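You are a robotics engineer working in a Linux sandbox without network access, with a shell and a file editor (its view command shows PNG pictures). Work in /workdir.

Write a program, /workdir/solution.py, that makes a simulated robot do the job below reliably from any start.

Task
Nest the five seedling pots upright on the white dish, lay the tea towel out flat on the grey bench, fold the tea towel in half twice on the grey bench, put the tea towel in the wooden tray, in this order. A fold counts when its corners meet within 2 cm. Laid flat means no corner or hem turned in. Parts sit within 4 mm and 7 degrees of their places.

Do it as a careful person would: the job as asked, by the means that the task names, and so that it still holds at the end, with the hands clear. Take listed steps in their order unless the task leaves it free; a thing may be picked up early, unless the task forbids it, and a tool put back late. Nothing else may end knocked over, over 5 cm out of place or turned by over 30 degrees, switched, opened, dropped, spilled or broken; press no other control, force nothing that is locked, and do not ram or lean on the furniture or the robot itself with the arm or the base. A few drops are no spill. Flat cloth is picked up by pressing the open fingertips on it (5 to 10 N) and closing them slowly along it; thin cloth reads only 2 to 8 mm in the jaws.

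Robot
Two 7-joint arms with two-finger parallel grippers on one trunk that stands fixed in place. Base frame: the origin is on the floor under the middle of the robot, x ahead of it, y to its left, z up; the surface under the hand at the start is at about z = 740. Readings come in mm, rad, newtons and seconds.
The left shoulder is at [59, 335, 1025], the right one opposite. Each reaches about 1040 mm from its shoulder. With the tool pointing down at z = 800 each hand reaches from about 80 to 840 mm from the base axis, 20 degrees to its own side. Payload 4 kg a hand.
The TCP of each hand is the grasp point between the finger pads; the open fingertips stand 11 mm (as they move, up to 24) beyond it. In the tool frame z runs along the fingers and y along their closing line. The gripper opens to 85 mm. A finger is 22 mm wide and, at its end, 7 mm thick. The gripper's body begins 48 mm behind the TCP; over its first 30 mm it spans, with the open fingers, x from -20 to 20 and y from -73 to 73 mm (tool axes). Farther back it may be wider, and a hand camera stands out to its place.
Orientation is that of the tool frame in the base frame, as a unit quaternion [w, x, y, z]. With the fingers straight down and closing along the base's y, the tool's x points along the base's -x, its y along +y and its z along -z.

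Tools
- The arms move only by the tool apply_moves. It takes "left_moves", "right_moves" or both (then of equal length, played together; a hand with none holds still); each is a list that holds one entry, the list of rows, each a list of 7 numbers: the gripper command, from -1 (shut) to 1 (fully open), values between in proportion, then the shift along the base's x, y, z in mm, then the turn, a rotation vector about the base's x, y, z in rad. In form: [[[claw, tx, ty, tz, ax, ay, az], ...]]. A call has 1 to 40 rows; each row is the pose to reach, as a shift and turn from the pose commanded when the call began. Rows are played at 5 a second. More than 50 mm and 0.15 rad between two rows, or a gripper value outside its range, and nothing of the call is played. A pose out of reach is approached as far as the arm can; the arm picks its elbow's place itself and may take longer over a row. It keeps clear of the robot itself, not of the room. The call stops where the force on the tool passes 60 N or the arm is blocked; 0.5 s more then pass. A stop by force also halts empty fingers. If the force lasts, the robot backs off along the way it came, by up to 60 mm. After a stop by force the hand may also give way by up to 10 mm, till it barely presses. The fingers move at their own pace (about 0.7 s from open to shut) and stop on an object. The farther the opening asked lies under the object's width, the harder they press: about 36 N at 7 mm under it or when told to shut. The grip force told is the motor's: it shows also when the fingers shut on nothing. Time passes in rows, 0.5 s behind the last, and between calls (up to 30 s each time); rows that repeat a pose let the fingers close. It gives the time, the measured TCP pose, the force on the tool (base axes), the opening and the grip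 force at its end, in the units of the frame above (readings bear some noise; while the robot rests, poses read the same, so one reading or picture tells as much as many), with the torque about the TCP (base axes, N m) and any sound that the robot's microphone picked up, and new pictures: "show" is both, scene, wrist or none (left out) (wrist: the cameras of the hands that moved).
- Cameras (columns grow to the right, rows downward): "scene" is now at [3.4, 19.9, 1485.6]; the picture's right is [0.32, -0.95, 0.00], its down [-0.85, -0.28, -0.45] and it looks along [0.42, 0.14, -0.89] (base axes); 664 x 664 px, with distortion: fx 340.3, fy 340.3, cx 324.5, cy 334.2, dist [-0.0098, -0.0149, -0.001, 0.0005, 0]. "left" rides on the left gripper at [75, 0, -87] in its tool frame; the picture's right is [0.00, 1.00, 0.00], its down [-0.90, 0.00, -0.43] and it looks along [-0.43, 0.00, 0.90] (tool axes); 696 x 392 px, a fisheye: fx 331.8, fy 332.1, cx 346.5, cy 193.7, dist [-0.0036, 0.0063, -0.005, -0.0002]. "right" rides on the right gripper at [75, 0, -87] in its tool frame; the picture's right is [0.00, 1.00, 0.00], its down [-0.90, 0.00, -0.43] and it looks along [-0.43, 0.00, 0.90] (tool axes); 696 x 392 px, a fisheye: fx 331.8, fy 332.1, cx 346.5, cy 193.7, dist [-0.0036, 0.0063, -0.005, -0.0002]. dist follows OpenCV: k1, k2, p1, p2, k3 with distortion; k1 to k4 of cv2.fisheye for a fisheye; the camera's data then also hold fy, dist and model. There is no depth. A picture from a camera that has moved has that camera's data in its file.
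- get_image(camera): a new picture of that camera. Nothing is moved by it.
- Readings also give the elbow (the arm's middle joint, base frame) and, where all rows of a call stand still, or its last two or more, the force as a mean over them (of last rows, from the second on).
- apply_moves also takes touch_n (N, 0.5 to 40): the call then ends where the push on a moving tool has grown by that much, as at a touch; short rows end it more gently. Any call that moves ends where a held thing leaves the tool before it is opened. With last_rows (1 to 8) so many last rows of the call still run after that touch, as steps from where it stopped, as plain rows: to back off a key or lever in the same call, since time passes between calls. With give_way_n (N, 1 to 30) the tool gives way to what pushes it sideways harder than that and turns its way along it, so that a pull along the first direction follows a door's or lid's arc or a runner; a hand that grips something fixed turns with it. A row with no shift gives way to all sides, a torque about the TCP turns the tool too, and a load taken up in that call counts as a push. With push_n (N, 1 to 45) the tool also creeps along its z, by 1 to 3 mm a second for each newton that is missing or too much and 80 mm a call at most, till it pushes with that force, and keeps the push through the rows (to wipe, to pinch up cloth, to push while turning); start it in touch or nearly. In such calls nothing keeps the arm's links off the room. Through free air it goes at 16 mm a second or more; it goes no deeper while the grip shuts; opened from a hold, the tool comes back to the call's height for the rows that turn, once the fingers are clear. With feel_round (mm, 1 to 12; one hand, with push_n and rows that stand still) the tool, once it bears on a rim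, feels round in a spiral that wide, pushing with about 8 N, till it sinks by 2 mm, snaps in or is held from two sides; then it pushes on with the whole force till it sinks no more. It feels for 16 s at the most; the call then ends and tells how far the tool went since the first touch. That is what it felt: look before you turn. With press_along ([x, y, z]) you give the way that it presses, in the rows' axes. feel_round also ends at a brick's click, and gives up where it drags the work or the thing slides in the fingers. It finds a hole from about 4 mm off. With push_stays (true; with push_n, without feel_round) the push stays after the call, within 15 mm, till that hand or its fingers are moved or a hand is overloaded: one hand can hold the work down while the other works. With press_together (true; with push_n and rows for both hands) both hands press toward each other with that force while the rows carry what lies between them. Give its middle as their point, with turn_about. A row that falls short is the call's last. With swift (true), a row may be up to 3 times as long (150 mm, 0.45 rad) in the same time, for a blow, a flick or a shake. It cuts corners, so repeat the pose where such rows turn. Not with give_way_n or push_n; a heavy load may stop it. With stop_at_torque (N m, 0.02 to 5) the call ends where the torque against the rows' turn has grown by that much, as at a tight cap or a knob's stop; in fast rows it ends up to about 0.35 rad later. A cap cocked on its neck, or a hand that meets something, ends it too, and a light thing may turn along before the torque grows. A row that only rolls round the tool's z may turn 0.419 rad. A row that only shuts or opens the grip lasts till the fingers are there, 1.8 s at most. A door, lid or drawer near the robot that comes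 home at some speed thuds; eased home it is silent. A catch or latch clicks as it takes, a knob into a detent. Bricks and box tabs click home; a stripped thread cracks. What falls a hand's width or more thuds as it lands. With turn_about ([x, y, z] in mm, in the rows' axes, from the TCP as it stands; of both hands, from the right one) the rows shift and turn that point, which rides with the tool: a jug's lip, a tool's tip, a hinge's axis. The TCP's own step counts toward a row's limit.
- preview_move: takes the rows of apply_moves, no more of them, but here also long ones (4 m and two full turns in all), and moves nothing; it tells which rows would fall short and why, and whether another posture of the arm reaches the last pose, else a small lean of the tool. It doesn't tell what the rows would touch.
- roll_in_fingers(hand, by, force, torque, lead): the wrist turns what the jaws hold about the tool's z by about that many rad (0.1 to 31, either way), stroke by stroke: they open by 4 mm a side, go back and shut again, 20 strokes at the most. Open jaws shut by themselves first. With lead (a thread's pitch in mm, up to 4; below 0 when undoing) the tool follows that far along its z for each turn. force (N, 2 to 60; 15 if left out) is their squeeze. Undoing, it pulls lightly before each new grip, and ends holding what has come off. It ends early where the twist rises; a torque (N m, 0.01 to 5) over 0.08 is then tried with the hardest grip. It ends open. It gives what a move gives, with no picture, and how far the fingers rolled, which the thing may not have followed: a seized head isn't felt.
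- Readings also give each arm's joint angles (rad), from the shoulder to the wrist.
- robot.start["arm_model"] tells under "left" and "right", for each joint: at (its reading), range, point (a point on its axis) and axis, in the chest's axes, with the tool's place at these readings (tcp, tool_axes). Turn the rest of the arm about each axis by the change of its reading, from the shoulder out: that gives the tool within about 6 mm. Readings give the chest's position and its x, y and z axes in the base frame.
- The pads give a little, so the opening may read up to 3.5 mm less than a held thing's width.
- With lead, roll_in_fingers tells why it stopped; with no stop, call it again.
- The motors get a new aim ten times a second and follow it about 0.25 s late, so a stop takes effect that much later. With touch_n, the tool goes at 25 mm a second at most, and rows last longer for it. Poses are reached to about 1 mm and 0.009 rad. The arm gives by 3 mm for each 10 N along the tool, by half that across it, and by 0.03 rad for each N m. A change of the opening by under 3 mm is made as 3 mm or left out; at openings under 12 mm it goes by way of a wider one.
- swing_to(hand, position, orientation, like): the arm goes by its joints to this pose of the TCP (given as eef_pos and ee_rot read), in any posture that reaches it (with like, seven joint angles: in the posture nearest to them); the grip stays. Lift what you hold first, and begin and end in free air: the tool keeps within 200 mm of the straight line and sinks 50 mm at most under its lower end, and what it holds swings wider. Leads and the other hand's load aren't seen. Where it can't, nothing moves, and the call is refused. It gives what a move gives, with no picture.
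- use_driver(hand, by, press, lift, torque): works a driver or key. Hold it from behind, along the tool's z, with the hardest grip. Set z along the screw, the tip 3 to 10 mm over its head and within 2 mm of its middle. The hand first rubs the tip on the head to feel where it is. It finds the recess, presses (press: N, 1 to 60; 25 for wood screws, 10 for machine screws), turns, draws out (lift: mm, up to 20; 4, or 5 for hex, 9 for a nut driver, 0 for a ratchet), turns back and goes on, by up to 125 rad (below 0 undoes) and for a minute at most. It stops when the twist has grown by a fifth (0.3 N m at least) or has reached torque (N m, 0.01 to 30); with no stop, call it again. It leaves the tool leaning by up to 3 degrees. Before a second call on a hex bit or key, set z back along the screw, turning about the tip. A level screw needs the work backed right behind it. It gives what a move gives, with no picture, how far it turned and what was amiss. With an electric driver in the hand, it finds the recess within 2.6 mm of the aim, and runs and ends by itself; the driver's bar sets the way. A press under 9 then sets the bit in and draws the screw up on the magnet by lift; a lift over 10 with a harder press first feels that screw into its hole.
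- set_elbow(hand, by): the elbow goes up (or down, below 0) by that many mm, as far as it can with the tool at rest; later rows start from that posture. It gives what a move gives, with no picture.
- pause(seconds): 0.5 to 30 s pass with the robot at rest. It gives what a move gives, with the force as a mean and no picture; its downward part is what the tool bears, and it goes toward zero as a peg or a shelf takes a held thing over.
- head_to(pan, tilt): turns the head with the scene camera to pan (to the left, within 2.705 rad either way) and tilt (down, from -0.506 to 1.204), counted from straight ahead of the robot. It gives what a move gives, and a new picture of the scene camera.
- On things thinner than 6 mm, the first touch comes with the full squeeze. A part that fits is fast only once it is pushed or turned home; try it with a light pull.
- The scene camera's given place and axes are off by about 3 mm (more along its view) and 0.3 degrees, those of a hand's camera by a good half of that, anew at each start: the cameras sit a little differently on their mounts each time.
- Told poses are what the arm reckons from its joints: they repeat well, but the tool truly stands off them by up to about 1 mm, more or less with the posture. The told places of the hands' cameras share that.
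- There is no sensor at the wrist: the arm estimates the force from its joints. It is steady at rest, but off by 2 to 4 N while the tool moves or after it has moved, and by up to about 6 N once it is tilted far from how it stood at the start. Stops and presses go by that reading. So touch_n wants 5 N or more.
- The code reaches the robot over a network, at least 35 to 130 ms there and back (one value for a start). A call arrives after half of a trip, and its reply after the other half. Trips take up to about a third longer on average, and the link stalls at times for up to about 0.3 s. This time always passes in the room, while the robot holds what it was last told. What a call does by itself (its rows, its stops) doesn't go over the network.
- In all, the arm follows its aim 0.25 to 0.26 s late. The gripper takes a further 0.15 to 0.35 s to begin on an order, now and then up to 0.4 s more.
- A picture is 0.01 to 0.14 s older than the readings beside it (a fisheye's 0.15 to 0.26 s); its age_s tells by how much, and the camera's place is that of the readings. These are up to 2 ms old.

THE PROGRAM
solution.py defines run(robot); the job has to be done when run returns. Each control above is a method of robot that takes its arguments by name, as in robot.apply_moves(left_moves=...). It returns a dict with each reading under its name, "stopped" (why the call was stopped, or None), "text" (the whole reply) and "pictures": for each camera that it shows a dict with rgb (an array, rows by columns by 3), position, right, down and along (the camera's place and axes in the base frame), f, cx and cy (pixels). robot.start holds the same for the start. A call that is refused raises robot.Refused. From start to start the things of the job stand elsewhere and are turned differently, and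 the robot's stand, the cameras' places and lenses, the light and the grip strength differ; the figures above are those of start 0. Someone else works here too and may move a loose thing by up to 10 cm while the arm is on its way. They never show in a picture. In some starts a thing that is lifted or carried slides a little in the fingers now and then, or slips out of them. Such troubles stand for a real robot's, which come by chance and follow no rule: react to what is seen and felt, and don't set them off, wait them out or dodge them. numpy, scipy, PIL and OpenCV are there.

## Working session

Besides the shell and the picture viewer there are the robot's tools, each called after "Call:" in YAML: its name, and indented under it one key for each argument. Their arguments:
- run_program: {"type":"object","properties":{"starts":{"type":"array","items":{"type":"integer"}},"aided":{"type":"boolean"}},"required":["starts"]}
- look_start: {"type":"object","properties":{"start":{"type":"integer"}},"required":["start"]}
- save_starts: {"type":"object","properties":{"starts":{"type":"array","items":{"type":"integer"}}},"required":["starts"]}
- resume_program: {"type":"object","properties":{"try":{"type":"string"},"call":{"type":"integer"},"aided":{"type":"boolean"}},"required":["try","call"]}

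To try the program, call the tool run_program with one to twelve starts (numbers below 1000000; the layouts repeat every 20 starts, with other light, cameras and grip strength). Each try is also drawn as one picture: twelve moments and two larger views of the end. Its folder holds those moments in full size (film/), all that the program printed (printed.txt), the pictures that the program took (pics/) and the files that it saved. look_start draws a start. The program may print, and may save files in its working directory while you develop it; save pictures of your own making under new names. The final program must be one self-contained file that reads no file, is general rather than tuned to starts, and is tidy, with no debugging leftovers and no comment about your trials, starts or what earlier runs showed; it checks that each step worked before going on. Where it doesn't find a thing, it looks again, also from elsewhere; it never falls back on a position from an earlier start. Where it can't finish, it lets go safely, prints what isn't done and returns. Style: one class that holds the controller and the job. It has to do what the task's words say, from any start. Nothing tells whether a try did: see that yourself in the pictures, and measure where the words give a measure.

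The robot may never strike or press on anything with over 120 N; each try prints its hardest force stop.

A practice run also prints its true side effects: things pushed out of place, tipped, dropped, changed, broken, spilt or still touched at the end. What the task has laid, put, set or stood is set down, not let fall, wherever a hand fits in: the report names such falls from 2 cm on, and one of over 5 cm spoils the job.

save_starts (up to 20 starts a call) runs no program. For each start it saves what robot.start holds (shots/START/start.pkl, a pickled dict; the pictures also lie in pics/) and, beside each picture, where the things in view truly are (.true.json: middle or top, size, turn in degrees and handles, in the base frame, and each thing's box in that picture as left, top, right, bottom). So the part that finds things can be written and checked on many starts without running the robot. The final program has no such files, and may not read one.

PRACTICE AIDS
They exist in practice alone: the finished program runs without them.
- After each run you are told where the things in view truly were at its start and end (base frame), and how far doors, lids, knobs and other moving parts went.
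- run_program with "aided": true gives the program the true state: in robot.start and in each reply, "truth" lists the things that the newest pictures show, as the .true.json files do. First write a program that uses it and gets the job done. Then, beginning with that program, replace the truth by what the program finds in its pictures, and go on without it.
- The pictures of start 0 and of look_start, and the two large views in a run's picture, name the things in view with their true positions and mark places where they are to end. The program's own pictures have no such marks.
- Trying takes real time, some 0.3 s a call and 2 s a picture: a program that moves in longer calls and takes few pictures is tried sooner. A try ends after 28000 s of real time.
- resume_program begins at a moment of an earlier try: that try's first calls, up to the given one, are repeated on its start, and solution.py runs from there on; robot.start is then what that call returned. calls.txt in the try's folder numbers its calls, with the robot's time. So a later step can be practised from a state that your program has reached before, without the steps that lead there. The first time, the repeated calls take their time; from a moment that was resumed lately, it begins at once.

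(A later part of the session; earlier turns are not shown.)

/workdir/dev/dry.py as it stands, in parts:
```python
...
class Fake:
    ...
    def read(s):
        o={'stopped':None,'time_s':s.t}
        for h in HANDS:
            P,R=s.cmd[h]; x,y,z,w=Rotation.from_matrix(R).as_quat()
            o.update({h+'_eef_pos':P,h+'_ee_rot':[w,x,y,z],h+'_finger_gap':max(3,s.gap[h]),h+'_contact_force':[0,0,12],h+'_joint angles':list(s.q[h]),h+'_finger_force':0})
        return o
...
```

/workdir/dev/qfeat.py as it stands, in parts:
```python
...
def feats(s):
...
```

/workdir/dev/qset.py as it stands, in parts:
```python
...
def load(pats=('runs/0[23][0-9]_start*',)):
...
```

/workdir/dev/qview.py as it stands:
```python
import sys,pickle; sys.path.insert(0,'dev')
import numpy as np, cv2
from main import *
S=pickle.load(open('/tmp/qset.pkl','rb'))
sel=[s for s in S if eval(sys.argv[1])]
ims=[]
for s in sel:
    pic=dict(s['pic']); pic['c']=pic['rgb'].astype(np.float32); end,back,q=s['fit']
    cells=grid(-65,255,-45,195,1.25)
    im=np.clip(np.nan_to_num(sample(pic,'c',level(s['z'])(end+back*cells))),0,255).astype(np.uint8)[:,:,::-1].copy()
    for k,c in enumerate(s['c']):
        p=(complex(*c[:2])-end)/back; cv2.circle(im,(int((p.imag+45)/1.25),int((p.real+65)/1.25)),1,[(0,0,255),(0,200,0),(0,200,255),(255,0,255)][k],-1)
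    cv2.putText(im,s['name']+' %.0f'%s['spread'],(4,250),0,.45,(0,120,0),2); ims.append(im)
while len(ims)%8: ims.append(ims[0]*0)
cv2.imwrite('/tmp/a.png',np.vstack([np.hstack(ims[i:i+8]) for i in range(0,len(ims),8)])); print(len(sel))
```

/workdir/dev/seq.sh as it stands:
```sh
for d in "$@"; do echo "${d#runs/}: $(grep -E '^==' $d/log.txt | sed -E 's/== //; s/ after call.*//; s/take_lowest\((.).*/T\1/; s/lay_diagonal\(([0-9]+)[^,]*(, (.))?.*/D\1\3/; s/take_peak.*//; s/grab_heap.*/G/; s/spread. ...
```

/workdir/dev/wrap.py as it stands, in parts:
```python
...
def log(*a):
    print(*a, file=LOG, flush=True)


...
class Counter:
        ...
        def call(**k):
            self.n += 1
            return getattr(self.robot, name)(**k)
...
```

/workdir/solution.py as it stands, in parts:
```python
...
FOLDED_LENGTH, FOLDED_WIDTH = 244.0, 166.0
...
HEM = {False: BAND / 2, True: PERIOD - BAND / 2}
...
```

```bash
cd /workdir; cat dev/flat_sheet.py; python - <<'E'
import re,glob,ast,numpy as np
for d in sorted(glob.glob('runs/02[5-7]_start*')):
    L=open(d+'/log.txt').read().splitlines()
    for i,l in enumerate(L):
        if l.startswith('== find_hems'):
            j=next(k for k in range(i+1,len(L)+1) if k==len(L) or L[k].startswith('=='))
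            if j==len(L) or 'fold_once' in L[j]: continue
            seg=L[i:j]
            m=[re.match(r'\s+(s\d+)_\w+ (\[\[.*\]\]) open (.*)',x) for x in seg]; m=[x for x in m if x]
            c=np.array(ast.literal_eval(m[0][2])); z=c[:,0]+1j*c[:,1]
            cs=[re.sub(r'\.\d|<','',x.split('->')[1]).replace('True','T').replace('False','F').replace(' ','') for x in seg if 'find_corner' in x]
            print(d[5:].replace('_start',' '),m[0][1],m[0][3],c[np.lexsort((-c[:,1],c[:,0]<450))].tolist().__str__().replace(' ',''),''.join(cs))
E
```

```text
"""raw crops of the four corners for every rejected flat check"""
import sys,re,pickle,glob; sys.path.insert(0,'dev')
import numpy as np, cv2
from main import *
rows=[]
for d in sys.argv[2:]:
    L=open(d+'/log.txt').read().splitlines()
    for i,l in enumerate(L):
        if 'let_go' in l and 'lie flat' in l:
            names=[re.match(r'\s+(s\d+_\w+)',x)[1] for x in L[:i] if re.match(r'\s+s\d+_view_sides',x)][-2:]
            D=[pickle.load(open(f'{d}/{n}.pkl','rb')) for n in names]
            t=[t for t in D[0]['truth'] if t['name']=='tea towel'][0]
            if t['lies_open']<0.95: continue
            c=np.array(t['own_corners'],float); ym=c[:,1].mean(); xm=c[:,0].mean()
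            ims=[]
            for k in sorted(range(4),key=lambda k:(c[k,0]<xm,c[k,1]<ym)):
                pic=dict(D[int(c[k,1]<ym)]['pic']); pic['c']=pic['rgb'].astype(np.float32)
                cells=complex(*c[k,:2])+grid(-70,70,-70,70,0.6)[::-1,::-1]
                im=np.clip(np.nan_to_num(sample(pic,'c',level(742)(cells))),0,255).astype(np.uint8)[:,:,::-1].copy()
                cv2.circle(im,(116,116),2,(0,0,255),-1)
                cv2.putText(im,d[-3:]+' z%d'%c[k,2],(4,14),0,.5,(0,140,0),2); ims.append(im)
            rows.append(np.hstack(ims))
cv2.imwrite(sys.argv[1],np.vstack(rows))
025 101 s115 1.0 [[698,346,743],[704,4,741],[202,336,741],[207,-6,744]] (700+346j,-178,T,T)(662-1j,178,F,T)(203+337j,2,F,T)(202-6j,0,F,T)
025 103 s130 0.99 [[698,374,748],[700,30,751],[206,366,741],[206,31,741]] (701+374j,-177,T,T)(703+33j,-178,T,T)(204+362j,0,F,F)(202+29j,-0,F,T)
025 108 s082 0.82 [[675,477,742],[694,145,743],[262,474,741],[211,143,742]] (668+434j,-180,F,F)(697+141j,173,T,T)(268+473j,-29,F,T)(209+145j,-1,F,T)
025 108 s111 0.98 [[733,481,744],[720,156,757],[241,484,741],[243,140,747]] (737+480j,-177,T,T)(702+137j,179,F,T)(245+480j,0,F,T)(241+142j,-1,F,T)
025 110 s034 1.0 [[701,358,741],[701,10,741],[206,367,741],[206,23,741]] (704+354j,180,T,T)(703+10j,178,T,T)(208+364j,-1,F,T)(204+24j,-1,F,F)
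025 110 s111 0.69 [[556,252,741],[707,17,741],[327,296,741],[241,19,762]] (647+262j,-166,F,F)(710+15j,-173,F,T)(324+269j,13,F,T)(299-12j,0,F,T)
025 113 s095 1.0 [[699,390,753],[702,50,741],[209,409,741],[210,70,753]] (704+395j,-179,F,T)(703+51j,177,F,T)(212+404j,0,T,T)(207+67j,-2,T,F)
025 114 s031 1.0 [[704,355,741],[700,10,746],[213,348,755],[204,12,744]] (702+355j,-179,F,T)(700+8j,178,F,T)(245+358j,0,F,T)(204+14j,-1,T,T)
026 120 s032 1.0 [[694,380,741],[677,51,741],[200,380,752],[198,39,747]] (694+378j,-178,F,T)(694+38j,179,F,F)(196+380j,1,T,T)(195+41j,-1,T,T)
026 121 s137 1.0 [[688,346,741],[687,13,760],[191,347,741],[194,1,746]] (688+348j,-178,T,T)(651+5j,-179,F,T)(190+348j,1,F,T)(190+2j,0,F,T)
026 128 s083 0.8 [[578,526,748],[740,245,741],[210,475,741],[252,163,741]] (686+451j,-163,F,T)(737+247j,-165,F,F)(256+465j,11,F,F)(251+158j,8,T,T)
026 134 s032 1.0 [[695,352,741],[657,10,752],[203,397,752],[165,57,741]] (696+352j,177,F,T)(658+8j,176,F,T)(200+398j,-4,T,T)(201+54j,-6,F,T)
027 141 s062 0.98 [[666,310,741],[696,1,741],[195,349,741],[201,8,742]] (640+346j,-178,F,T)(694+0j,179,F,T)(195+343j,1,T,T)(198+5j,-0,T,T)
027 142 s076 0.89 [[695,373,741],[697,34,741],[296,357,753],[309,31,743]] (699+373j,-179,F,T)(695+33j,-178,F,T)
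027 143 s042 1.0 [[664,351,741],[692,31,741],[198,387,741],[197,45,741]] (697+370j,179,F,F)(693+29j,177,F,T)(198+380j,0,T,T)(196+43j,-1,T,T)
027 144 s056 1.0 [[675,343,741],[692,17,741],[197,371,741],[194,26,744]] (661+361j,179,F,T)(692+16j,178,T,T)(195+367j,-0,F,T)(196+25j,-0,F,T)
027 148 s049 1.0 [[699,480,741],[691,134,745],[216,484,752],[197,152,741]] (697+481j,179,F,T)(691+133j,175,F,T)(242+492j,0,F,T)(198+155j,-2,T,T)
027 149 s032 1.0 [[672,329,741],[689,0,741],[193,356,741],[192,11,746]] (691+346j,179,T,F)(688+0j,179,T,T)(190+355j,-0,F,T)(187+9j,-1,F,T)
027 149 s073 1.0 [[686,347,741],[688,2,746],[195,355,741],[194,14,746]] (694+345j,178,T,F)(686+0j,178,T,T)(190+356j,0,F,T)(187+12j,-1,F,T)
027 152 s071 0.97 [[694,394,741],[696,49,741],[219,400,748],[203,65,741]] (694+395j,-177,F,T)(696+46j,-179,F,T)
027 154 s077 0.98 [[623,299,754],[692,29,744],[194,373,741],[195,30,746]] (619+371j,-174,T,T)(690+27j,178,F,T)(188+367j,2,T,T)(190+34j,-1,T,T)
027 157 s106 0.98 [[693,379,743],[662,55,741],[199,388,745],[196,53,741]] (693+378j,-179,F,T)(675+30j,175,T,T)(197+386j,0,T,T)(231+50j,-0,F,T)
```

```bash
cd /workdir; grep -A22 -E "def (iron|sweep)" runs/026_start123/solution.py | cut -c1-170 | head -90
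```

```text
    def iron(self, crease, axis, floor):
        log("== iron")
        self.travel({"right": [self.end(crease, axis, 0, floor + z) for z in (130, 30)]})
        self.go("right", self.end(crease, axis, 14, floor + 10), step=4)
        self.bear_down(["right"], 10)
        self.res("  pressed", "right")
        self.go("right", *(pose(self.place("right") + 0.5j * axis * gap, gap=gap) for gap in (14, 24, 34, 44, 54)), hold=3, push_n=10)
        self.res("  stroked", "right")
        self.go("right", pose(z=800), step=15)

    def sweep(self, crease, axis, floor):
        log("== sweep")
        h = (8, 11)[self.index // 2 % 2]
        self.travel({"right": [self.end(crease, axis, -6, floor + z) for z in (130, 30)]})
        self.go("right", *(self.end(crease, axis, y, floor + z) for y, z in ((2, h + 4), (30, h + 1), (70, h))), step=7)
        self.res(f"  half {h}", "right")
        self.go("right", self.end(crease, axis, 130, floor + h), step=7)
        self.res(f"  swept {h}", "right")
        self.go("right", pose(z=800), step=15)

    def survey_quarter(self, middle, axis, white, z):
        stage = "RES2" if z < 755 else "RES3"
        log("== survey_quarter", stage)
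        out = Job.survey_quarter(self, middle, axis, white, z)
        self.axis = axis
        if self.res(stage, None) > 50 and not self.DRY:
            raise Trouble("bad second fold")
        acts = [self.iron, self.sweep][::(1, -1)[self.index % 2]]
        for act in acts[:1 if stage == "RES2" else 2]:
            act(*out, z - 11)
            out = Job.survey_quarter(self, middle, axis, white, z)
            self.res(stage + " " + act.__name__, None)
        return out
```

```bash
cd /workdir; sh dev/seq.sh runs/01[6-9]_* runs/02[0-5]_* 2>/dev/null | grep -oE "H[^[]{0,14}(\[[^]]{0,40}|F1)" | sort | uniq -c; grep -l "def pinch_hem" dev/main_v*.py; f=$(grep -l "def pinch_hem" dev/main_v*.py | sort -V | tail -1); grep -A22 "def pinch_hem" $f; grep -A28 "def flatten" $f
```

```text
      3 H S H S F1
      1 H S H S H S F1
      1 H S H S H S [ the towel does not lie flat
      1 H S H S [ what the hand held slipped out
      1 H S H [ both hems of the towel are out of shape
      2 H S [ the towel slipped out
      3 H S [ what the hand held slipped out
      7 H [ both hems of the towel are out of shape
dev/main_v5.py
dev/main_v6.py
dev/main_v7.py
dev/main_v8.py
    def pinch_hem(self, hems):
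        """Pinches the sounder hem at both corners."""
        if not hems:
            raise Trouble("both hems of the towel are out of shape")
        way = max(hems, key=lambda way: (soundness(hems[way]), way))
        self.pinch({hand: (corner.at + corner.axis * (TAIL + 28j * way * SIDE[hand]), INWARD[hand] + np.angle(-way * corner.axis), 0)
                    for hand, corner in hems[way].items()}, 2 * TAIL + 5)

    def flatten(self):
        self.take_peak("left", self.take_diagonal(), HANDS)
        self.withdraw("right")
        self.lift("left")
        self.take_peak("right", self.take_lowest("left"), ["left"])
        for turn in range(4):
            self.spread()
            self.smooth()
            hems = self.find_hems()
            if lies_flat(hems):
                return hems
            if turn < 3:
                self.pinch_hem(hems)
        raise Trouble("the towel does not lie flat")

    def flatten(self):
        self.take_peak("left", self.take_diagonal(), HANDS)
        self.withdraw("right")
        self.lift("left")
        self.take_peak("right", self.take_lowest("left"), ["left"])
        for turn in range(4):
            self.spread()
            self.smooth()
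            hems = self.find_hems()
            if lies_flat(hems):
                return hems
            if turn < 3:
                self.pinch_hem(hems)
        raise Trouble("the towel does not lie flat")

    # Folding

    def fold_once(self, hems):
        """Lifts the towel by the middles of its long edges and lays it down doubled; gives the crease's middle."""
        far, near = ({hand: corner.at for hand, corner in hems[way].items()} for way in (1, -1))
        axis = unit(sum(far.values()) - sum(near.values()))
        middle = np.mean([*far.values(), *near.values()])
        half = abs(far["left"] + near["left"] - far["right"] - near["right"]) / 4 - 22
        shy = np.clip((95 + middle.imag + half - self.dish.imag) / 130, 0, 0.3)
        self.pinch({hand: (middle + 1j * SIDE[hand] * half * axis, INWARD[hand] + np.angle(axis), 1j * axis * shy * (hand == "left"))
                    for hand in HANDS}, 50)
        low, high = self.room()
        y = 1j * min(max(230, low + WIDTH / 2 + 15), high - WIDTH / 2 - 18)
        self.carry({hand: [pose(z=BENCH + 100)] for hand in HANDS}, step=20)
```

```bash
cd /workdir; python - <<'E'
import re,glob
for d in sorted(glob.glob('runs/02[67]_start*')):
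    L=open(d+'/log.txt').read().splitlines()
    st=[i for i,l in enumerate(L) if l.startswith('==')]
    for n,i in enumerate(st):
        if L[i].startswith('== grab_heap') and n>2 and any('fold_again' in L[k] or 'stow' in L[k] or 'survey_q' in L[k] or 'iron' in L[k] or 'sweep' in L[k] for k in st[n-2:n]):
            seg=L[i:st[n+1]] if n+1<len(st) else L[i:]
            g=[re.search(r'z([\d.]+) .*gap ([\d.]+) gf (\d+)',x).groups() for x in seg if re.match(r'\d+s/',x) and 'gap' in x]
            g=[x for x in g if float(x[1])<15]
            nxt=[re.sub(r' after call.*','',L[k][3:])[:22] for k in st[n+1:n+4]]
            print(d[5:].replace('_start',' '),' '.join('%s@%s/%s'%(b,a[:-2],c) for a,b,c in g),nxt)
E
grep -A16 "def grab_heap" dev/main_v10.py
```

```text
026 120 2.9@743/12 2.9@1146/11 ['take_lowest(left)', 'take_lowest(right)', 'take_lowest(left)']
026 121 4.8@751/36 4.8@1144/37 ['take_lowest(left)', 'take_lowest(right)', 'take_lowest(left)']
026 122 6.8@744/14 6.8@1147/13 ['take_lowest(left)', 'take_lowest(right)', 'take_lowest(left)']
026 124 3.1@749/6 3.1@1145/6 ['take_lowest(left)', 'let_go <run_path>.Trou', 'grab_heap(left)']
026 128 4.4@748/6 2.0@1146/40 ['take_lowest(left)', 'take_lowest(right)', 'take_peak(left, 557.8)']
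026 129 6.4@754/18 5.6@1145/16 ['take_lowest(left)', 'take_lowest(right)', 'take_lowest(left)']
026 130 6.0@750/17 5.5@1143/16 ['take_lowest(left)', 'let_go <run_path>.Trou', 'grab_heap(left)']
026 132 4.4@749/3 2.1@1144/31 ['take_lowest(left)', 'take_lowest(right)', 'take_peak(left, 572.4)']
026 133 5.6@750/32 5.1@1142/29 ['take_lowest(left)', 'take_lowest(right)', 'take_lowest(left)']
026 137 8.1@746/33 5.1@1144/25 ['take_lowest(left)', 'take_lowest(right)', 'take_lowest(left)']
027 140 2.4@743/6 2.4@1147/5 ['take_lowest(left)', 'take_lowest(right)', 'take_peak(left, 567.4)']
027 141 2.1@743/40 2.1@1147/40 ['take_lowest(left)', 'take_lowest(right)', 'take_peak(left, 560.3)']
027 142 5.2@749/3 2.4@749/4 2.0@1146/3 ['take_lowest(left)', 'let_go <run_path>.Trou', 'grab_heap(left)']
027 150 1.9@749/37 1.9@1146/37 ['take_lowest(left)', 'take_lowest(right)', 'take_peak(left, 553.9)']
027 152 2.8@749/7 1.6@1144/43 ['take_lowest(left)', 'take_lowest(right)', 'take_peak(left, 569.7)']
027 153 7.0@750/6 3.1@749/10 5.9@749/4 3.9@749/4 2.3@1144/32 ['take_lowest(left)', 'take_lowest(right)', 'take_peak(left, 570.0)']
027 154 2.1@749/34 2.1@1143/34 ['take_lowest(left)', 'take_lowest(right)', 'take_lowest(left)']
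    def grab_heap(self, hand):
        cells = grid(self.edge, 760, -450, 700, 3.0)
        spots = cells[sample(self.look("scene"), "blue", level(BENCH + 20)(cells)) > 0.5]
        at = spots[abs(spots - spots.mean()).argmin()]
        *above, low = (self.over(hand, at, z, INWARD[hand] / 2, 60) for z in (950, 830, BENCH - 8))
        self.travel({hand: above})
        self.go(hand, low, step=5, touch_n=5)
        self.move({hand: [pose(gap=0)]}, push_n=7)
        self.lift(hand)

    def lift(self, hand):
        self.carry({hand: [pose(z=950), pose(z=1150, lean=0.7 * unit(self.place(hand) - SHOULDER[hand]))]}, step=35)

    def aloft(self, holder, z, bearing=1.2):
        yaw = -bearing * SIDE[holder]
        return pose(FOOT, z, yaw, 1.5 * heading(yaw))
```

```bash
cd /workdir; python - <<'E'
import re,glob,collections,numpy as np
H=collections.defaultdict(list)
for d in sorted(glob.glob('runs/02[2-7]_start*')):
    try: L=open(d+'/log.txt').read().splitlines()
    except OSError: continue
    cur={}
    for l in L:
        m=re.match(r'(\d+)s/\d+ (\w+)_\d+',l)
        if not m: continue
        for h,gap,gf in re.findall(r'\| (\w) .*?gap ([\d.]+) gf (\d+)',l):
            gap=float(gap);gf=int(gf)
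            if gap<15:
                if h not in cur and gap>1.1: cur[h]=[m[2],[]]
                if h in cur:
                    cur[h][1].append((gap,gf))
                    if gap<=1.1:
                        f,s=cur.pop(h); H[f].append((s,m[2]))
            elif h in cur:
                f,s=cur.pop(h); H[f].append((s,None))
for f,v in H.items():
    if len(v)<8: continue
    print(f,len(v))
    for lo,hi in ((0,5),(5,9),(9,16),(16,28),(28,99)):
        w=[x for x in v if lo<=x[0][0][1]<hi]
        if w: print('   gf',lo,hi,'n',len(w),'gap %.1f'%np.median([x[0][0][0] for x in w]),'slips',sum(x[1] is not None for x in w),dict(collections.Counter(x[1] for x in w if x[1])),'last gf',int(np.median([x[0][-1][1] for x in w])))
E
```

```text
grab_heap 190
   gf 0 5 n 22 gap 4.2 slips 4 {'take_lowest': 2, 'lift': 2} last gf 4
   gf 5 9 n 22 gap 3.4 slips 2 {'take_lowest': 2} last gf 8
   gf 9 16 n 34 gap 4.5 slips 0 {} last gf 10
   gf 16 28 n 67 gap 7.0 slips 1 {'hoist': 1} last gf 21
   gf 28 99 n 45 gap 3.6 slips 0 {} last gf 34
take_lowest 517
   gf 0 5 n 17 gap 2.7 slips 1 {'hand_over': 1} last gf 4
   gf 5 9 n 37 gap 2.3 slips 0 {} last gf 6
   gf 9 16 n 34 gap 2.7 slips 1 {'hand_over': 1} last gf 11
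   gf 16 28 n 175 gap 2.0 slips 2 {'take_lowest': 2} last gf 24
   gf 28 99 n 254 gap 1.9 slips 2 {'hand_over': 1, 'take_lowest': 1} last gf 36
take_peak 219
   gf 0 5 n 8 gap 5.0 slips 0 {} last gf 23
   gf 5 9 n 47 gap 3.8 slips 1 {'lift': 1} last gf 7
   gf 9 16 n 38 gap 2.9 slips 0 {} last gf 10
   gf 16 28 n 60 gap 2.4 slips 1 {'lay_diagonal': 1} last gf 24
   gf 28 99 n 66 gap 2.4 slips 0 {} last gf 35
fold_once 136
   gf 0 5 n 35 gap 4.1 slips 0 {} last gf 26
   gf 5 9 n 48 gap 3.0 slips 0 {} last gf 6
   gf 9 16 n 26 gap 2.8 slips 0 {} last gf 10
   gf 16 28 n 9 gap 2.4 slips 0 {} last gf 21
   gf 28 99 n 18 gap 2.4 slips 0 {} last gf 37
fold_again 137
   gf 0 5 n 1 gap 5.7 slips 0 {} last gf 34
   gf 5 9 n 14 gap 6.0 slips 0 {} last gf 5
   gf 9 16 n 24 gap 5.8 slips 0 {} last gf 18
   gf 16 28 n 45 gap 4.8 slips 0 {} last gf 24
   gf 28 99 n 53 gap 4.4 slips 0 {} last gf 34
stroke 22
   gf 9 16 n 3 gap 6.5 slips 0 {} last gf 22
   gf 16 28 n 14 gap 8.1 slips 0 {} last gf 22
   gf 28 99 n 5 gap 8.9 slips 0 {} last gf 28
stow 77
   gf 5 9 n 2 gap 4.8 slips 0 {} last gf 7
   gf 9 16 n 10 gap 6.0 slips 0 {} last gf 23
   gf 16 28 n 41 gap 8.0 slips 0 {} last gf 21
   gf 28 99 n 24 gap 7.9 slips 0 {} last gf 32
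```

```bash
cd /workdir; python - <<'E'
import re,glob,ast,numpy as np
rows=[]
for d in sorted(glob.glob('runs/02[0-7]_start*')+glob.glob('runs/019_start*')):
    try: L=open(d+'/log.txt').read().splitlines()
    except OSError: continue
    D=[];F=0;n=0
    for i,l in enumerate(L):
        m=re.match(r'== lay_diagonal\(([\d.]+)',l)
        if m: D.append(float(m[1]))
        if l.startswith('== find_hems'):
            n+=1
            m=next(re.match(r'\s+s\d+_\w+ (\[\[.*\]\]) open',x) for x in L[i:] if re.match(r'\s+s\d+_\w+ (\[\[.*\]\]) open',x))
            f0=np.array(ast.literal_eval(m[1])); z=f0[:,0]+1j*f0[:,1]
            if abs(abs(z[0]-z[1])-492)>8 or abs(abs(z[2]-z[3])-492)>8 or abs(abs(z[0]-z[3])-344)>8 or abs(abs(z[1]-z[2])-344)>8: continue
            hand=np.sign(((z[1]-z[0]).conjugate()*(z[3]-z[0])).imag)
            ax=(z[1]+z[2]-z[0]-z[3]); ax*=np.sign(ax.real); hem=(z[3]-z[0]+z[2]-z[1]); hem*=np.sign(hem.imag)
            rows.append((int(d[5:8]),hand,np.degrees(np.angle(hem/ax/1j)),D[-1],D[-2],n,abs(z[0]-z[2]),abs(z[1]-z[3])))
R=np.array(rows)
for run in np.unique(R[:,0]):
    for h in (1,-1):
        r=R[(R[:,0]==run)&(R[:,1]==h)]
        if len(r): print(int(run),h,len(r),'shear %.2f +- %.2f'%(r[:,2].mean(),r[:,2].std()),'Dlast %.0f Dprev %.0f'%(np.median(r[:,3]),np.median(r[:,4])),'d02 %.0f d13 %.0f'%(r[:,6].mean(),r[:,7].mean()))
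E
grep -A22 "def spread" runs/021_start40/solution.py | head -16;  grep -A12 "def hang" runs/021_start40/solution.py | tail -9; grep -A14 "def flatten" runs/021_start40/solution.py; grep -A14 "def flatten" runs/022_start60/solution.py
```

```text
    def spread(self):
        """Lays the hanging towel down toward the robot, its free hem trailing."""
        half, y = self.hang(), self.lane()
        self.carry_pairs([self.pair(730 + y, half, 1290, 1.25)], step=22, hold=3)
        way = [(720, 1225, 1.2), (615, 1168, 0.9), (450, 1030, 0.4), (310, 870, 0), (self.edge + 25, 765, 0)]
        self.carry_pairs([self.pair(x + y, half, z, lean) for x, z, lean in way], step=22)
        self.move({hand: [pose(gap=60)] for hand in HANDS})
        self.travel({hand: [pose(self.place(hand) - 10, 790), pose(z=850)] for hand in HANDS}, step=20)
        if any(map(self.twisted, HANDS)):
            self.park(*HANDS)

    def slide(self, starts, middle):
        """Slides the towel under the shut fingertips, till they are side by side about a middle."""
        self.press({hand: (starts[hand], 0, 0) for hand in HANDS}, 0, push=6)
        half = abs(starts["left"] - starts["right"]) / 2 + 1
        goals = {hand: middle + 1j * SIDE[hand] * half for hand in HANDS}
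        self.carry_pairs([self.pair(450 + y - 20j, 125, 1030, 0.1), self.pair(540 + y, 125, 1290, 1.0)], step=35)
        wide = self.pair(540 + y, 175, 1290, 1.0)
        self.move({hand: [end] for hand, end in zip(HANDS, wide)}, step=5, touch_n=5)
        return abs(self.place("left") - self.place("right")) / 2 - 5

    def spread(self):
        """Lays the hanging towel down toward the robot, its free hem trailing."""
        half, y = self.hang(), self.lane()
        self.carry_pairs([self.pair(730 + y, half, 1290, 1.25)], step=22, hold=3)
    def flatten(self):
        self.take_peak("left", self.take_diagonal(), HANDS)
        self.withdraw("right")
        self.lift("left")
        self.take_peak("right", self.take_lowest("left"), ["left"])
        for turn in range(4):
            self.spread()
            self.smooth()
            hems = self.find_hems()
            if lies_flat(hems):
                return hems
            if turn < 3:
                self.pinch_hem(hems)
        raise Trouble("the towel does not lie flat")

    def flatten(self):
        self.take_peak("left", self.take_diagonal())
        self.withdraw("right")
        self.lift("left")
        self.take_peak("right", self.take_lowest("left"))
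        self.spread()
        self.smooth()
        hems = self.find_hems()
        if not lies_flat(*hems):
            raise Trouble("the towel does not lie flat")
        return hems

    # Folding

    def fold_once(self, hems):Traceback (most recent call last):
  File "<stdin>", line 17, in <module>
IndexError: list index out of range
```

```bash
cd /workdir; cat > dev/t_shear.py <<'E'
import re,glob,ast,numpy as np
rows=[]
for d in sorted(glob.glob('runs/0[23][0-9]_start*')+glob.glob('runs/019_start*')):
    try: L=open(d+'/log.txt').read().splitlines()
    except OSError: continue
    D=[0,0];F=0;n=0
    for i,l in enumerate(L):
        m=re.match(r'== lay_diagonal\(([\d.]+)',l)
        if m: D.append(float(m[1]))
        if l.startswith('== find_hems'):
            n+=1
            m=next((re.match(r'\s+s\d+_\w+ (\[\[.*\]\]) open',x) for x in L[i:] if re.match(r'\s+s\d+_\w+ (\[\[.*\]\]) open',x)),None)
            if not m: continue
            f0=np.array(ast.literal_eval(m[1])); z=f0[:,0]+1j*f0[:,1]
            if abs(abs(z[0]-z[1])-492)>8 or abs(abs(z[2]-z[3])-492)>8 or abs(abs(z[0]-z[3])-344)>8 or abs(abs(z[1]-z[2])-344)>8: continue
            hand=np.sign(((z[1]-z[0]).conjugate()*(z[3]-z[0])).imag)
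            ax=(z[1]+z[2]-z[0]-z[3]); ax*=np.sign(ax.real); hem=(z[3]-z[0]+z[2]-z[1]); hem*=np.sign(hem.imag)
            rows.append((int(d[5:8]),hand,np.degrees(np.angle(hem/ax/1j)),D[-1],D[-2],n,abs(z[0]-z[2]),abs(z[1]-z[3])))
R=np.array(rows)
for run in np.unique(R[:,0]):
    for h in (1,-1):
        r=R[(R[:,0]==run)&(R[:,1]==h)]
        if len(r): print(int(run),h,len(r),'shear %.2f +- %.2f'%(r[:,2].mean(),r[:,2].std()),'Dlast %.0f Dprev %.0f'%(np.median(r[:,3]),np.median(r[:,4])),'d02 %.0f d13 %.0f'%(r[:,6].mean(),r[:,7].mean()))
E
python dev/t_shear.py;  for r in 020_start21 021_start40; do grep -A24 "def smooth" runs/$r/solution.py | cut -c1-160 | grep -n "slide\|starts =" ; done
```

```text
19 1 6 shear -0.36 +- 0.58 Dlast 562 Dprev 0 d02 601 d13 598
19 -1 1 shear -0.38 +- 0.00 Dlast 558 Dprev 0 d02 600 d13 604
20 1 4 shear -0.92 +- 0.65 Dlast 556 Dprev 273 d02 604 d13 595
20 -1 1 shear 0.35 +- 0.00 Dlast 583 Dprev 0 d02 601 d13 598
21 1 3 shear -0.11 +- 0.06 Dlast 572 Dprev 572 d02 602 d13 601
21 -1 1 shear 0.85 +- 0.00 Dlast 562 Dprev 582 d02 609 d13 600
22 1 11 shear 0.30 +- 0.29 Dlast 579 Dprev 558 d02 601 d13 604
22 -1 1 shear 0.97 +- 0.00 Dlast 560 Dprev 566 d02 608 d13 598
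23 1 4 shear 0.02 +- 0.42 Dlast 570 Dprev 562 d02 603 d13 603
23 -1 7 shear 0.88 +- 0.42 Dlast 564 Dprev 554 d02 608 d13 599
25 1 8 shear 0.17 +- 0.81 Dlast 569 Dprev 560 d02 601 d13 603
25 -1 6 shear 1.48 +- 0.54 Dlast 568 Dprev 572 d02 609 d13 594
26 1 8 shear 0.01 +- 0.50 Dlast 575 Dprev 558 d02 603 d13 603
26 -1 6 shear 1.17 +- 0.28 Dlast 567 Dprev 558 d02 610 d13 598
27 -1 14 shear 1.31 +- 0.43 Dlast 562 Dprev 558 d02 608 d13 595
4:        self.slide({hand: self.edge + 145 + y + 105j * SIDE[hand] for hand in HANDS}, self.edge + 25 + y)
17:        self.slide(starts, self.edge + 30 + LENGTH - 18 + y)
4:        self.slide({hand: self.edge + 145 + y + 105j * SIDE[hand] for hand in HANDS}, self.edge + 25 + y)
17:        self.slide(starts, self.edge + 30 + LENGTH - 18 + y)
```

```bash
cd /workdir; grep -m1 -A32 "== take_lowest" runs/027_start142/log.txt | cut -c1-130 | grep -v "^    s" | tail -9; python - <<'E'
import re,glob,numpy as np
out=[]
for d in sorted(glob.glob('runs/02[5-7]_start*')):
    L=open(d+'/log.txt').read().splitlines()
    st=[i for i,l in enumerate(L) if l.startswith('==')]+[len(L)]
    k=0
    for n,i in enumerate(st[:-1]):
        if L[i].startswith('== grab_heap'): k=0
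        if L[i].startswith('== take_lowest'):
            k+=1
            h=L[i][15]; seg=[x for x in L[i:st[n+1]] if re.match(r'\d+s/',x)]
            P=[[(a,complex(b),float(z),eval(F)) for a,b,z,F in re.findall(r'\| (\w) (\S+j) z([\d.]+) F(\[.*?\])',x)] for x in seg]
            j=[j for j,x in enumerate(seg) if 'STOP' in x and 'take_lowest' in x and P[j][0][0]==h]
            if not j: out.append((k,-1,0,0,0)); continue
            j=j[0]; top=P[j][0][2]; before=[p for q in P[:j] for p in q if p[0]==h][-1][2]; t=[p for q in P[:j] for p in q if p[0]!=h][-1]
            nxt=L[st[n+1]][3:12] if st[n+1]<len(L) else ''
            out.append((k,np.hypot(abs(t[1]-540),top-t[2]),np.hypot(abs(t[1]-540),before-t[2]),P[j][0][3][2],nxt))
for name,sel in (('first',lambda o:o[0]==1),('hand-over next',lambda o:o[0]>1 and o[4]=='take_lowe'),('lay next',lambda o:o[0]>1 and o[4] in('take_peak','lay_diago'))):
    v=np.array([o[1:4] for o in out if o[1]>0 and sel(o)])
    print(name,len(v),'taut',np.percentile(v[:,0],[5,25,50,75,95]).round(),'hang',np.percentile(v[:,1],[5,25,50,75,95]).round(),'rise',np.percentile(v[:,0]-v[:,1],[5,25,50,75,95]).round(),'F',np.percentile(v[:,2],[5,50,95]))
print(sum(o[1]<0 for o in out))
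E
```

```text
77s/140 hand_over_776 | l 540.0+199.8j z1176.0 F[0.1,0.2,0.9] gap 85.2 gf 0 J[-0.3,0.4,0.2,1.9,-1.5,1.7,2.3] 
== take_lowest(right) after call 39
79s/144 hoist_723 | r 540.7+0.1j z1610.6 F[-0.6,0.5,0.8] gap 2.0 gf 24 J[-0.1,0.3,-0.3,0.6,-1.1,1.3,0.8] 
83s/152 find_tip_729 | l 494.5+163.9j z934.7 F[1.0,0.6,1.0] gap 85.2 gf 0 J[-0.5,1.0,-0.1,2.1,-1.4,1.5,3.1] 
85s/157 find_tip_734 | r 539.6-0.2j z1570.0 F[-0.5,2.2,0.2] gap 2.0 gf 24 J[-0.1,0.2,-0.3,0.8,-1.2,1.2,1.0] 
86s/161 find_tip_734 | r 540.6+0.1j z1530.1 F[-0.2,1.4,2.5] gap 2.0 gf 24 J[-0.2,0.2,-0.3,1.0,-1.3,1.2,1.1] 
88s/165 find_tip_734 | r 540.2+0.3j z1489.8 F[-1.7,1.1,1.7] gap 2.0 gf 24 J[-0.2,0.1,-0.3,1.2,-1.3,1.1,1.3] 
      lowest_tip -> None
90s/170 find_tip_734 | r 539.7-0.1j z1450.4 F[-1.3,1.1,1.5] gap 2.0 gf 24 J[-0.2,0.1,-0.3,1.4,-1.4,1.1,1.4] 
first 58 taut [153. 249. 317. 437. 569.] hang [130. 208. 270. 380. 504.] rise [17. 38. 47. 62. 80.] F [-7.25  -2.85  -0.385]
hand-over next 24 taut [346. 448. 511. 537. 544.] hang [291. 427. 455. 479. 492.] rise [20. 41. 51. 65. 77.] F [-4.955 -2.8    2.82 ]
lay next 111 taut [524. 555. 565. 573. 593.] hang [464. 492. 505. 512. 523.] rise [36. 55. 63. 72. 86.] F [-7.15 -3.4  -0.3 ]
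111
```

```bash
cd /workdir; cat > dev/qrule.py <<'E'
import sys,pickle; sys.path.insert(0,'dev')
import numpy as np
from main import *
from qfeat import feats,S
for s in sorted(S,key=lambda s:s['spread']):
    ends,far,near=feats(s); end,back,q=s['fit']; axis=s['axis']
    guess=s['middle']+axis*(FOLDED_LENGTH/2-HEM[s['white']])+0.5j*axis*FOLDED_WIDTH
    off=(end-guess)/axis
    c=s['c']; z=(c[:,0]+1j*c[:,1]); o=(z-z[0])/-back; t=(z[0]-end)/back+HEM[s['white']]
    s['off']=off; s['ok']=abs(t)<15
    fr=ends[0,0]-far; w=ends[0,1]-ends[0,0]
    if s['name']<'026' and q>0.7 and fr<19:
        print('%-14s%s%s %2.0f'%(s['name'],'BW'[s['white']],'bt'[s['z']>755],s['spread']),' '.join('%3.0f%+3.0fj'%(x.real,x.imag) for x in o[1:]),'q%.2f'%q,'w',(ends[:4,1]-ends[:4,0]).astype(int),'o',(ends[1:4,0]-ends[0,0]).astype(int),'fr %2.0f %2.0f'%(fr,ends[3,0]-near))
for tray in (0,1):
    o=np.array([s['off'] for s in S if s['ok'] and s['name']>'026' and (s['z']>755)==tray])
    print(tray,np.percentile(o.real,[0,10,50,90,100]).round(),np.percentile(o.imag,[0,10,50,90,100]).round())
E
python dev/qrule.py
```

```text
025 113 071r  Wt  9   2 +0j   4 -5j   8 -3j q0.85 w [156 156 154 148] o [0 0 0] fr  0  2
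025 113 064l  Wb 10  -2 +8j   1 +4j   4 +0j q0.87 w [161 162 159 144] o [-1 -1 -2] fr  6 -1
023 82 048l   Bb 12  -3 +3j  -5 +6j  -2 -6j q1.00 w [171 171 170 171] o [0 1 1] fr  4  1
025 103 058l  Bb 12  -5+11j  -1 +7j  -2 +3j q0.99 w [163 164 164 168] o [-2 -2 -2] fr  8  1
021 52 063l   Wb 13  -8 +7j  -4 +4j  -8 -6j q0.96 w [165 167 168 169] o [-2 -2 -1] fr  8  5
022 79 051l   Bb 13  -9+10j  -6 +9j  -4 -2j q0.99 w [164 172 170 169] o [-8 -6 -4] fr  9  2
022 62 057l   Bb 14  -6+11j  -4 +6j  -2 -2j q0.97 w [165 165 166 169] o [ 1  0 -1] fr  8  3
023 83 111l   Wb 14  -2 -0j -11 +8j -14 -3j q0.97 w [171 170 166 165] o [1 1 2] fr  3  3
021 49 052l   Bb 15  -6 +6j  -3 +4j  -4 -9j q0.98 w [168 168 167 168] o [1 3 4] fr  4  5
023 94 101r   Wt 16  -4+15j  -4+15j  -2+15j q0.91 w [153 155 158 156] o [-2 -4 -5] fr 11  3
022 62 124l   Wb 16 -11 +9j  -2 +5j   0 -2j q0.94 w [170 168 168 167] o [1 0 0] fr  7  0
025 109 043l  Bb 16  -3 +8j -12+10j -13 -1j q0.99 w [166 165 170 173] o [ 1  0 -2] fr  5  0
023 80 058r   Wt 16  -4+16j  -2+14j   4+12j q0.89 w [156 153 157 157] o [-3 -5 -6] fr 14  7
025 100 086l  Bb 16  -1+16j  -2 +8j   0 +4j q0.96 w [ 85 160 162 165] o [ 0 -2 -4] fr 12  1
025 100 093r  Bt 16  -4+16j  -5+10j  -3+10j q0.97 w [154 156 157 163] o [-2 -3 -4] fr 14  1
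025 104 044l  Wb 17   0+17j   0+13j   3 +8j q0.94 w [162 165 166 166] o [-3 -4 -5] fr 12  5
022 60 051l   Bb 18  -4 +5j  -0 +3j   4-11j q0.99 w [168 165 166 170] o [ 1  0 -1] fr  4  0
022 75 045l   Bb 18 -15+10j  -4 +8j  -3 -1j q0.99 w [166 176 176 174] o [-10  -8  -6] fr 10  0
025 117 062r  Bt 18   2 -4j   1 +0j   7-17j q0.99 w [165 165 167 168] o [0 0 1] fr  0  0
025 104 051r  Wt 18   5 +2j  -6+14j  -4+18j q0.94 w [153 159 163 167] o [-2 -2 -3] fr 10  0
022 68 118l   Wb 18 -10+16j  -4+15j  -4+11j q0.88 w [ 82 157 156 160] o [-1 -2 -5] fr 12  4
023 83 117r   Wt 18  -2 -3j  -8+14j  -6+12j q0.90 w [158 158 159 157] o [ 0 -1  0] fr 12  5
022 62 068r   Bt 19 -10+16j  -4+11j  -6+11j q0.98 w [158 170 170 169] o [-12  -9  -5] fr 12  1
023 94 095l   Wb 19  -6+18j  -4+14j  -2+11j q0.90 w [162 163 165 164] o [-1 -2 -2] fr 14  5
025 101 043l  Bb 20  -2 -4j  -5+12j   1 -7j q0.98 w [167 166 167 169] o [-1 -1 -2] fr  9  3
023 90 050r   Bt 20 -10+18j  -4+16j  -2+14j q0.95 w [150 164 161 161] o [-14 -11  -7] fr 14  1
025 117 055l  Bb 21   1 -5j  -6 -0j   0-20j q1.00 w [168 167 167 170] o [ 0  0 -1] fr  0  3
025 101 050r  Bt 21   0 -2j  -6+14j   0 -5j q0.98 w [165 165 166 165] o [-1 -1  0] fr 11  3
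023 80 052l   Wb 21  -8+19j  -8+18j  -4+13j q0.90 w [158 162 165 166] o [-2 -3 -5] fr 18  7
025 102 054r  Bt 21   0 -2j   5+14j  10 -7j q0.87 w [167 164 159 151] o [0 1 2] fr 15 22
022 62 135r   Wt 22 -16+15j  -1 +9j   1 +8j q0.91 w [159 162 164 170] o [-2 -3 -4] fr 14  4
023 90 044l   Bb 22  -6+10j   0 +8j   3-10j q0.99 w [167 165 162 167] o [-2  0  1] fr  5  3
022 75 129l   Wb 22  -9 +4j  11 +2j  10 -8j q0.92 w [165 163 163 160] o [ 1  0 -1] fr  6  7
025 100 043l  Wb 23  -1+15j  -8+22j  -3+16j q0.90 w [ 87 157 161 164] o [-2 -5 -8] fr 18  4
023 97 051r   Bt 24  -4 -4j -13+18j  -5 +4j q0.97 w [157 179 159 177] o [-18   2 -16] fr 18  0
021 52 071r   Wt 24 -17+17j  -2+14j  -9+12j q0.89 w [156 158 162 162] o [-1 -2  0] fr 15  5
021 49 060r   Bt 24 -12+21j  -0+18j  -2+16j q0.96 w [154 169 162 159] o [-18 -15 -10] fr 18  1
021 53 083r   Wt 25 -19+17j -16+13j -19+14j q0.92 w [158 160 161 164] o [0 0 1] fr 14  8
022 64 052l   Bb 26  -3 +6j  -8+17j   1 -7j q0.96 w [156 157 155 165] o [-3 -2 -4] fr 14  6
025 104 103l  Wb 28  -6 +7j -24 +9j -27 +2j q0.96 w [163 164 169 169] o [-2 -1  1] fr  5  0
025 102 047l  Bb 28  -4 +3j -14+23j  -3 -3j q0.97 w [165 167 170 172] o [-1 -2 -3] fr 17  5
022 63 069l   Wb 30  19+23j  16+20j  20+16j q0.97 w [163 164 167 171] o [-2 -5 -8] fr  8  0
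023 97 045l   Bb 31  -6 +5j -16+21j  -2 -7j q0.96 w [162 167 165 177] o [  0   0 -11] fr 16  0
021 53 075l   Wb 32 -30-11j -12 +3j  -7 -9j q0.97 w [171 171 170 171] o [0 0 2] fr  4  0
022 69 070l   Wb 35  -9 +8j -34 +3j -34 -7j q0.94 w [162 167 166 164] o [0 1 2] fr  5  0
023 97 103l   Bb 35  -7+20j  14 +5j  22 -1j q0.87 w [167 179 173 168] o [-18 -17 -17] fr 18  2
021 50 091l   Bb 36  -3 -2j  -0 +8j -15-25j q0.99 w [169 165 168 170] o [5 4 3] fr  2  3
025 104 110r  Wt 45  -6 +3j -29+21j -35+28j q0.91 w [149 156 165 166] o [-2 -5 -4] fr 17  0
023 88 071l   Bb 61 -13+33j  34 +2j  35 -5j q0.81 w [169 175 169 157] o [-16 -23 -33] fr 16  0
0 [-53. -38.  -3.  10.  16.] [-19. -12.   0.  60.  83.]
1 [-22. -20. -10.   6.  10.] [-20. -11.   4.  30.  37.]
```

```bash
cd /workdir; sed -i 's/grid(-65,255,-45,195,1.25)/grid(-75,290,-45,195,1.25)/; s/p.real+65/p.real+75/; s/(4,250)/(4,286)/' dev/qview.py; python dev/qview.py "s['name'][4:-1] in ('104 103','69 070','53 075','63 069','64 052','50 091','117 055','53 083','143 076','129 087','75 129','90 044','124 037','149 113','123 099','154 041')"
```

```text
16
```

View /tmp/a.png

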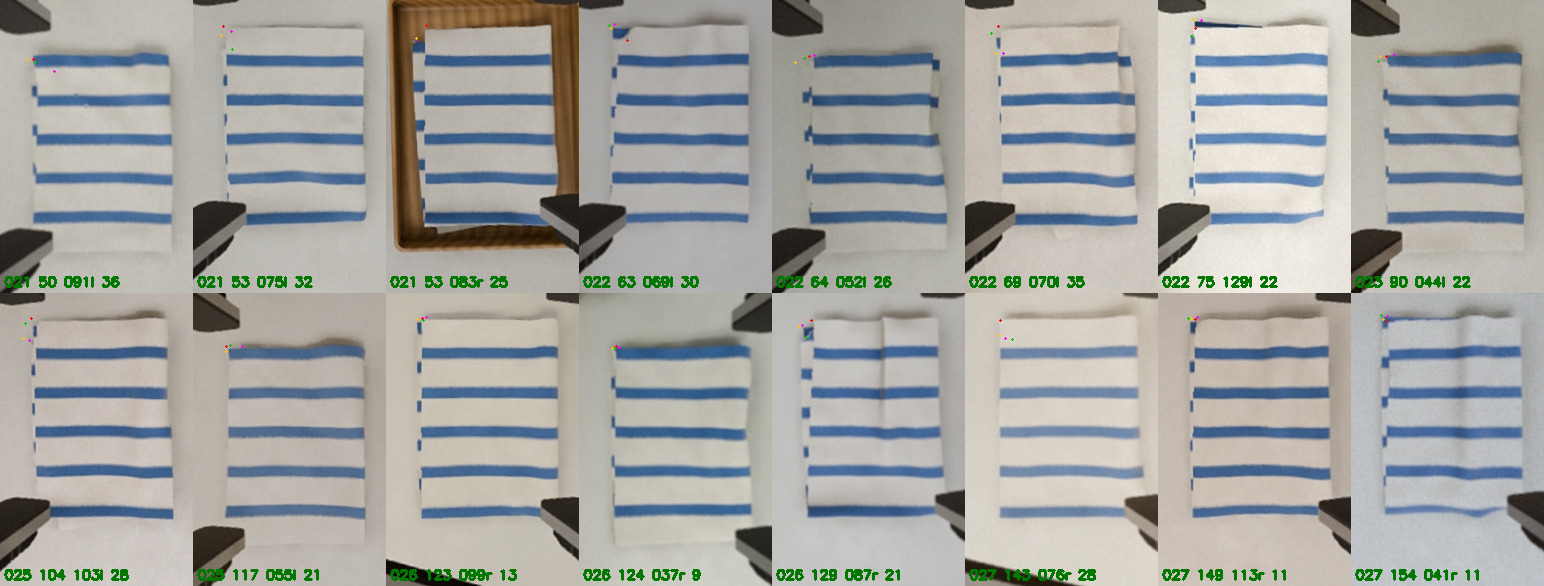

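```bash
cd /workdir; python - <<'E'
import re,glob,pickle,numpy as np
for d in sorted(glob.glob('runs/02[67]_start*')):
    out=[];p0=None
    for f in sorted(glob.glob(d+'/s*_scene.pkl')+glob.glob(d+'/s*survey_quarter*.pkl')):
        T={t['name']:t for t in pickle.load(open(f,'rb'))['truth']}
        t=next((v for k,v in T.items() if 'tray' in k),None)
        if not t: continue
        p=complex(*(t.get('middle') or t.get('top'))[:2])
        if p0 is None: p0=last=p
        if abs(p-last)>1.5: out.append('%s:%d%+dj'%(re.sub(r'.*/s\d+_|_\d+_.*','',f)[:8],(p-p0).real,(p-p0).imag)); last=p
    n=open(d+'/log.txt').read().count('== stow')
    if out: print(d[5:],n,*out)
E
grep -A45 "== stow" runs/027_start150/log.txt | grep -E "^[0-9]+s|RES" | cut -c1-200 | sed -E 's/ J\[[^]]*\]//g' | head -24
```

```text
026_start121 1 locate_t:1-2j
026_start124 2 survey_q:4+11j
026_start128 1 survey_q:1-2j
026_start129 2 survey_q:0+2j survey_q:0-10j
026_start130 1 survey_q:0-3j
026_start133 1 survey_q:0-3j
027_start149 0 run:0-5j
027_start150 2 survey_q:-1-2j survey_q:-2-4j
496s/1126 enter_line_973 | r 309.2-219.0j z899.7 F[0.4,-1.8,0.0] gap 64.0 gf 0 | l 501.7+18.4j z900.1 F[-2.5,0.5,-0.7] gap 64.4 gf 0 
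498s/1128 stow_1063 | l 481.5+16.7j z745.2 F[-1.6,-0.6,0.7] gap 64.4 gf 0 | r 290.6+2.3j z745.4 F[-0.3,1.0,1.8] gap 64.0 gf 0 
499s/1132 bear_down_671 | l 481.1+16.5j z736.6 F[-1.5,-0.1,12.5] gap 65.5 gf 4 | r 291.9+2.6j z737.6 F[-0.6,-0.1,5.3] gap 64.4 gf 1 
500s/1135 bear_down_671 | l 481.1+16.1j z736.4 F[-1.8,0.1,13.6] gap 65.9 gf 5 | r 292.1+1.9j z736.5 F[-0.8,-1.6,13.4] gap 65.1 gf 4 
503s/1148 stow_1065 | l 480.4+47.7j z746.5 F[-3.2,0.8,20.8] gap 8.1 gf 37 | r 290.6+38.3j z743.4 F[-0.6,-1.7,15.7] gap 8.1 gf 24 
511s/1183 stow_1068 | l 496.9-240.3j z754.0 F[-1.7,1.9,8.4] gap 5.5 gf 28 | r 305.4-255.9j z752.6 F[0.3,2.0,3.6] gap 6.7 gf 26 
512s/1189 stow_1068 | l 498.1-254.2j z754.3 F[-0.5,2.5,5.6] gap 5.5 gf 28 | r 306.8-267.0j z756.0 F[0.5,0.2,-0.8] gap 6.7 gf 26 
514s/1197 stow_1069 | l 499.6-280.2j z752.2 F[-1.7,-1.8,2.9] gap 54.8 gf 1 | r 308.8-293.6j z756.5 F[-0.1,2.1,1.9] gap 54.0 gf 0 
516s/1201 leave_line_980 | l 499.1-279.4j z877.2 F[-1.7,-0.4,-1.0] gap 54.4 gf 0 | r 308.3-293.6j z878.9 F[-1.0,-0.6,-1.9] gap 54.0 gf 0 J[-0.3,0.1,-0.5,2.3,0.1,0.7,-0
518s/1202 leave_line_982 | r 328.8-473.8j z879.3 F[-1.7,-0.2,-0.1] gap 54.0 gf 0 | l 499.1-280.1j z930.3 F[-1.2,-0.5,-1.2] gap 54.4 gf 0 J[0.8,1.0,-0.3,0.5,0.2,1.4,-1.
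520s/1204 leave_line_983 | l 528.6-79.9j z930.9 F[-2.9,-0.1,0.1] gap 54.4 gf 0 
524s/1206 park_491 | l 451.6+558.4j z1000.1 F[-1.1,1.0,-0.9] gap 85.1 gf 0 
== survey_quarter RES3
529s/1209 survey_quarter_1014 | r 429.8-209.2j z949.9 F[-1.4,-0.8,0.0] gap 84.7 gf 0 
RES3 spread 19.4 (-5.0+17.0j, 8.0+16.0j, 12.0+15.0j) z [757 754 752 750] top moved 0.0+0.0j
531s/1212 square_up_1051 | r 447.8-272.1j z753.1 F[-1.9,-0.7,0.5] gap 84.7 gf 0 
532s/1215 bear_down_671 | r 448.0-271.9j z745.7 F[-1.1,-0.7,1.9] gap 85.1 gf 0 
533s/1218 bear_down_671 | r 448.1-272.1j z740.0 F[-0.7,-0.2,1.0] gap 84.7 gf 0 
534s/1221 bear_down_671 | r 448.8-272.0j z737.3 F[-1.4,-0.3,7.0] gap 85.5 gf 2 
536s/1227 square_up_1053 | r 447.1-232.4j z736.9 F[0.1,-4.3,7.6] gap 85.8 gf 3 
537s/1230 square_up_1054 | r 445.2-230.8j z796.6 F[-0.7,-0.5,-1.2] gap 84.7 gf 0 
539s/1231 survey_quarter_1014 | r 430.7-209.0j z949.8 F[-0.4,-1.4,0.5] gap 84.7 gf 0 
RES3 square_up spread 17.0 (-3.0+11.0j, 9.0+10.0j, 13.0+11.0j) z [757 754 751 750] top moved 0.0+0.0j
542s/1234 let_go_1081 | l 450.6+559.8j z1000.6 F[-0.3,-0.5,0.1] gap 70.3 gf 0 | r 430.7-208.9j z949.5 F[-0.4,-1.5,0.4] gap 69.9 gf 0 
```

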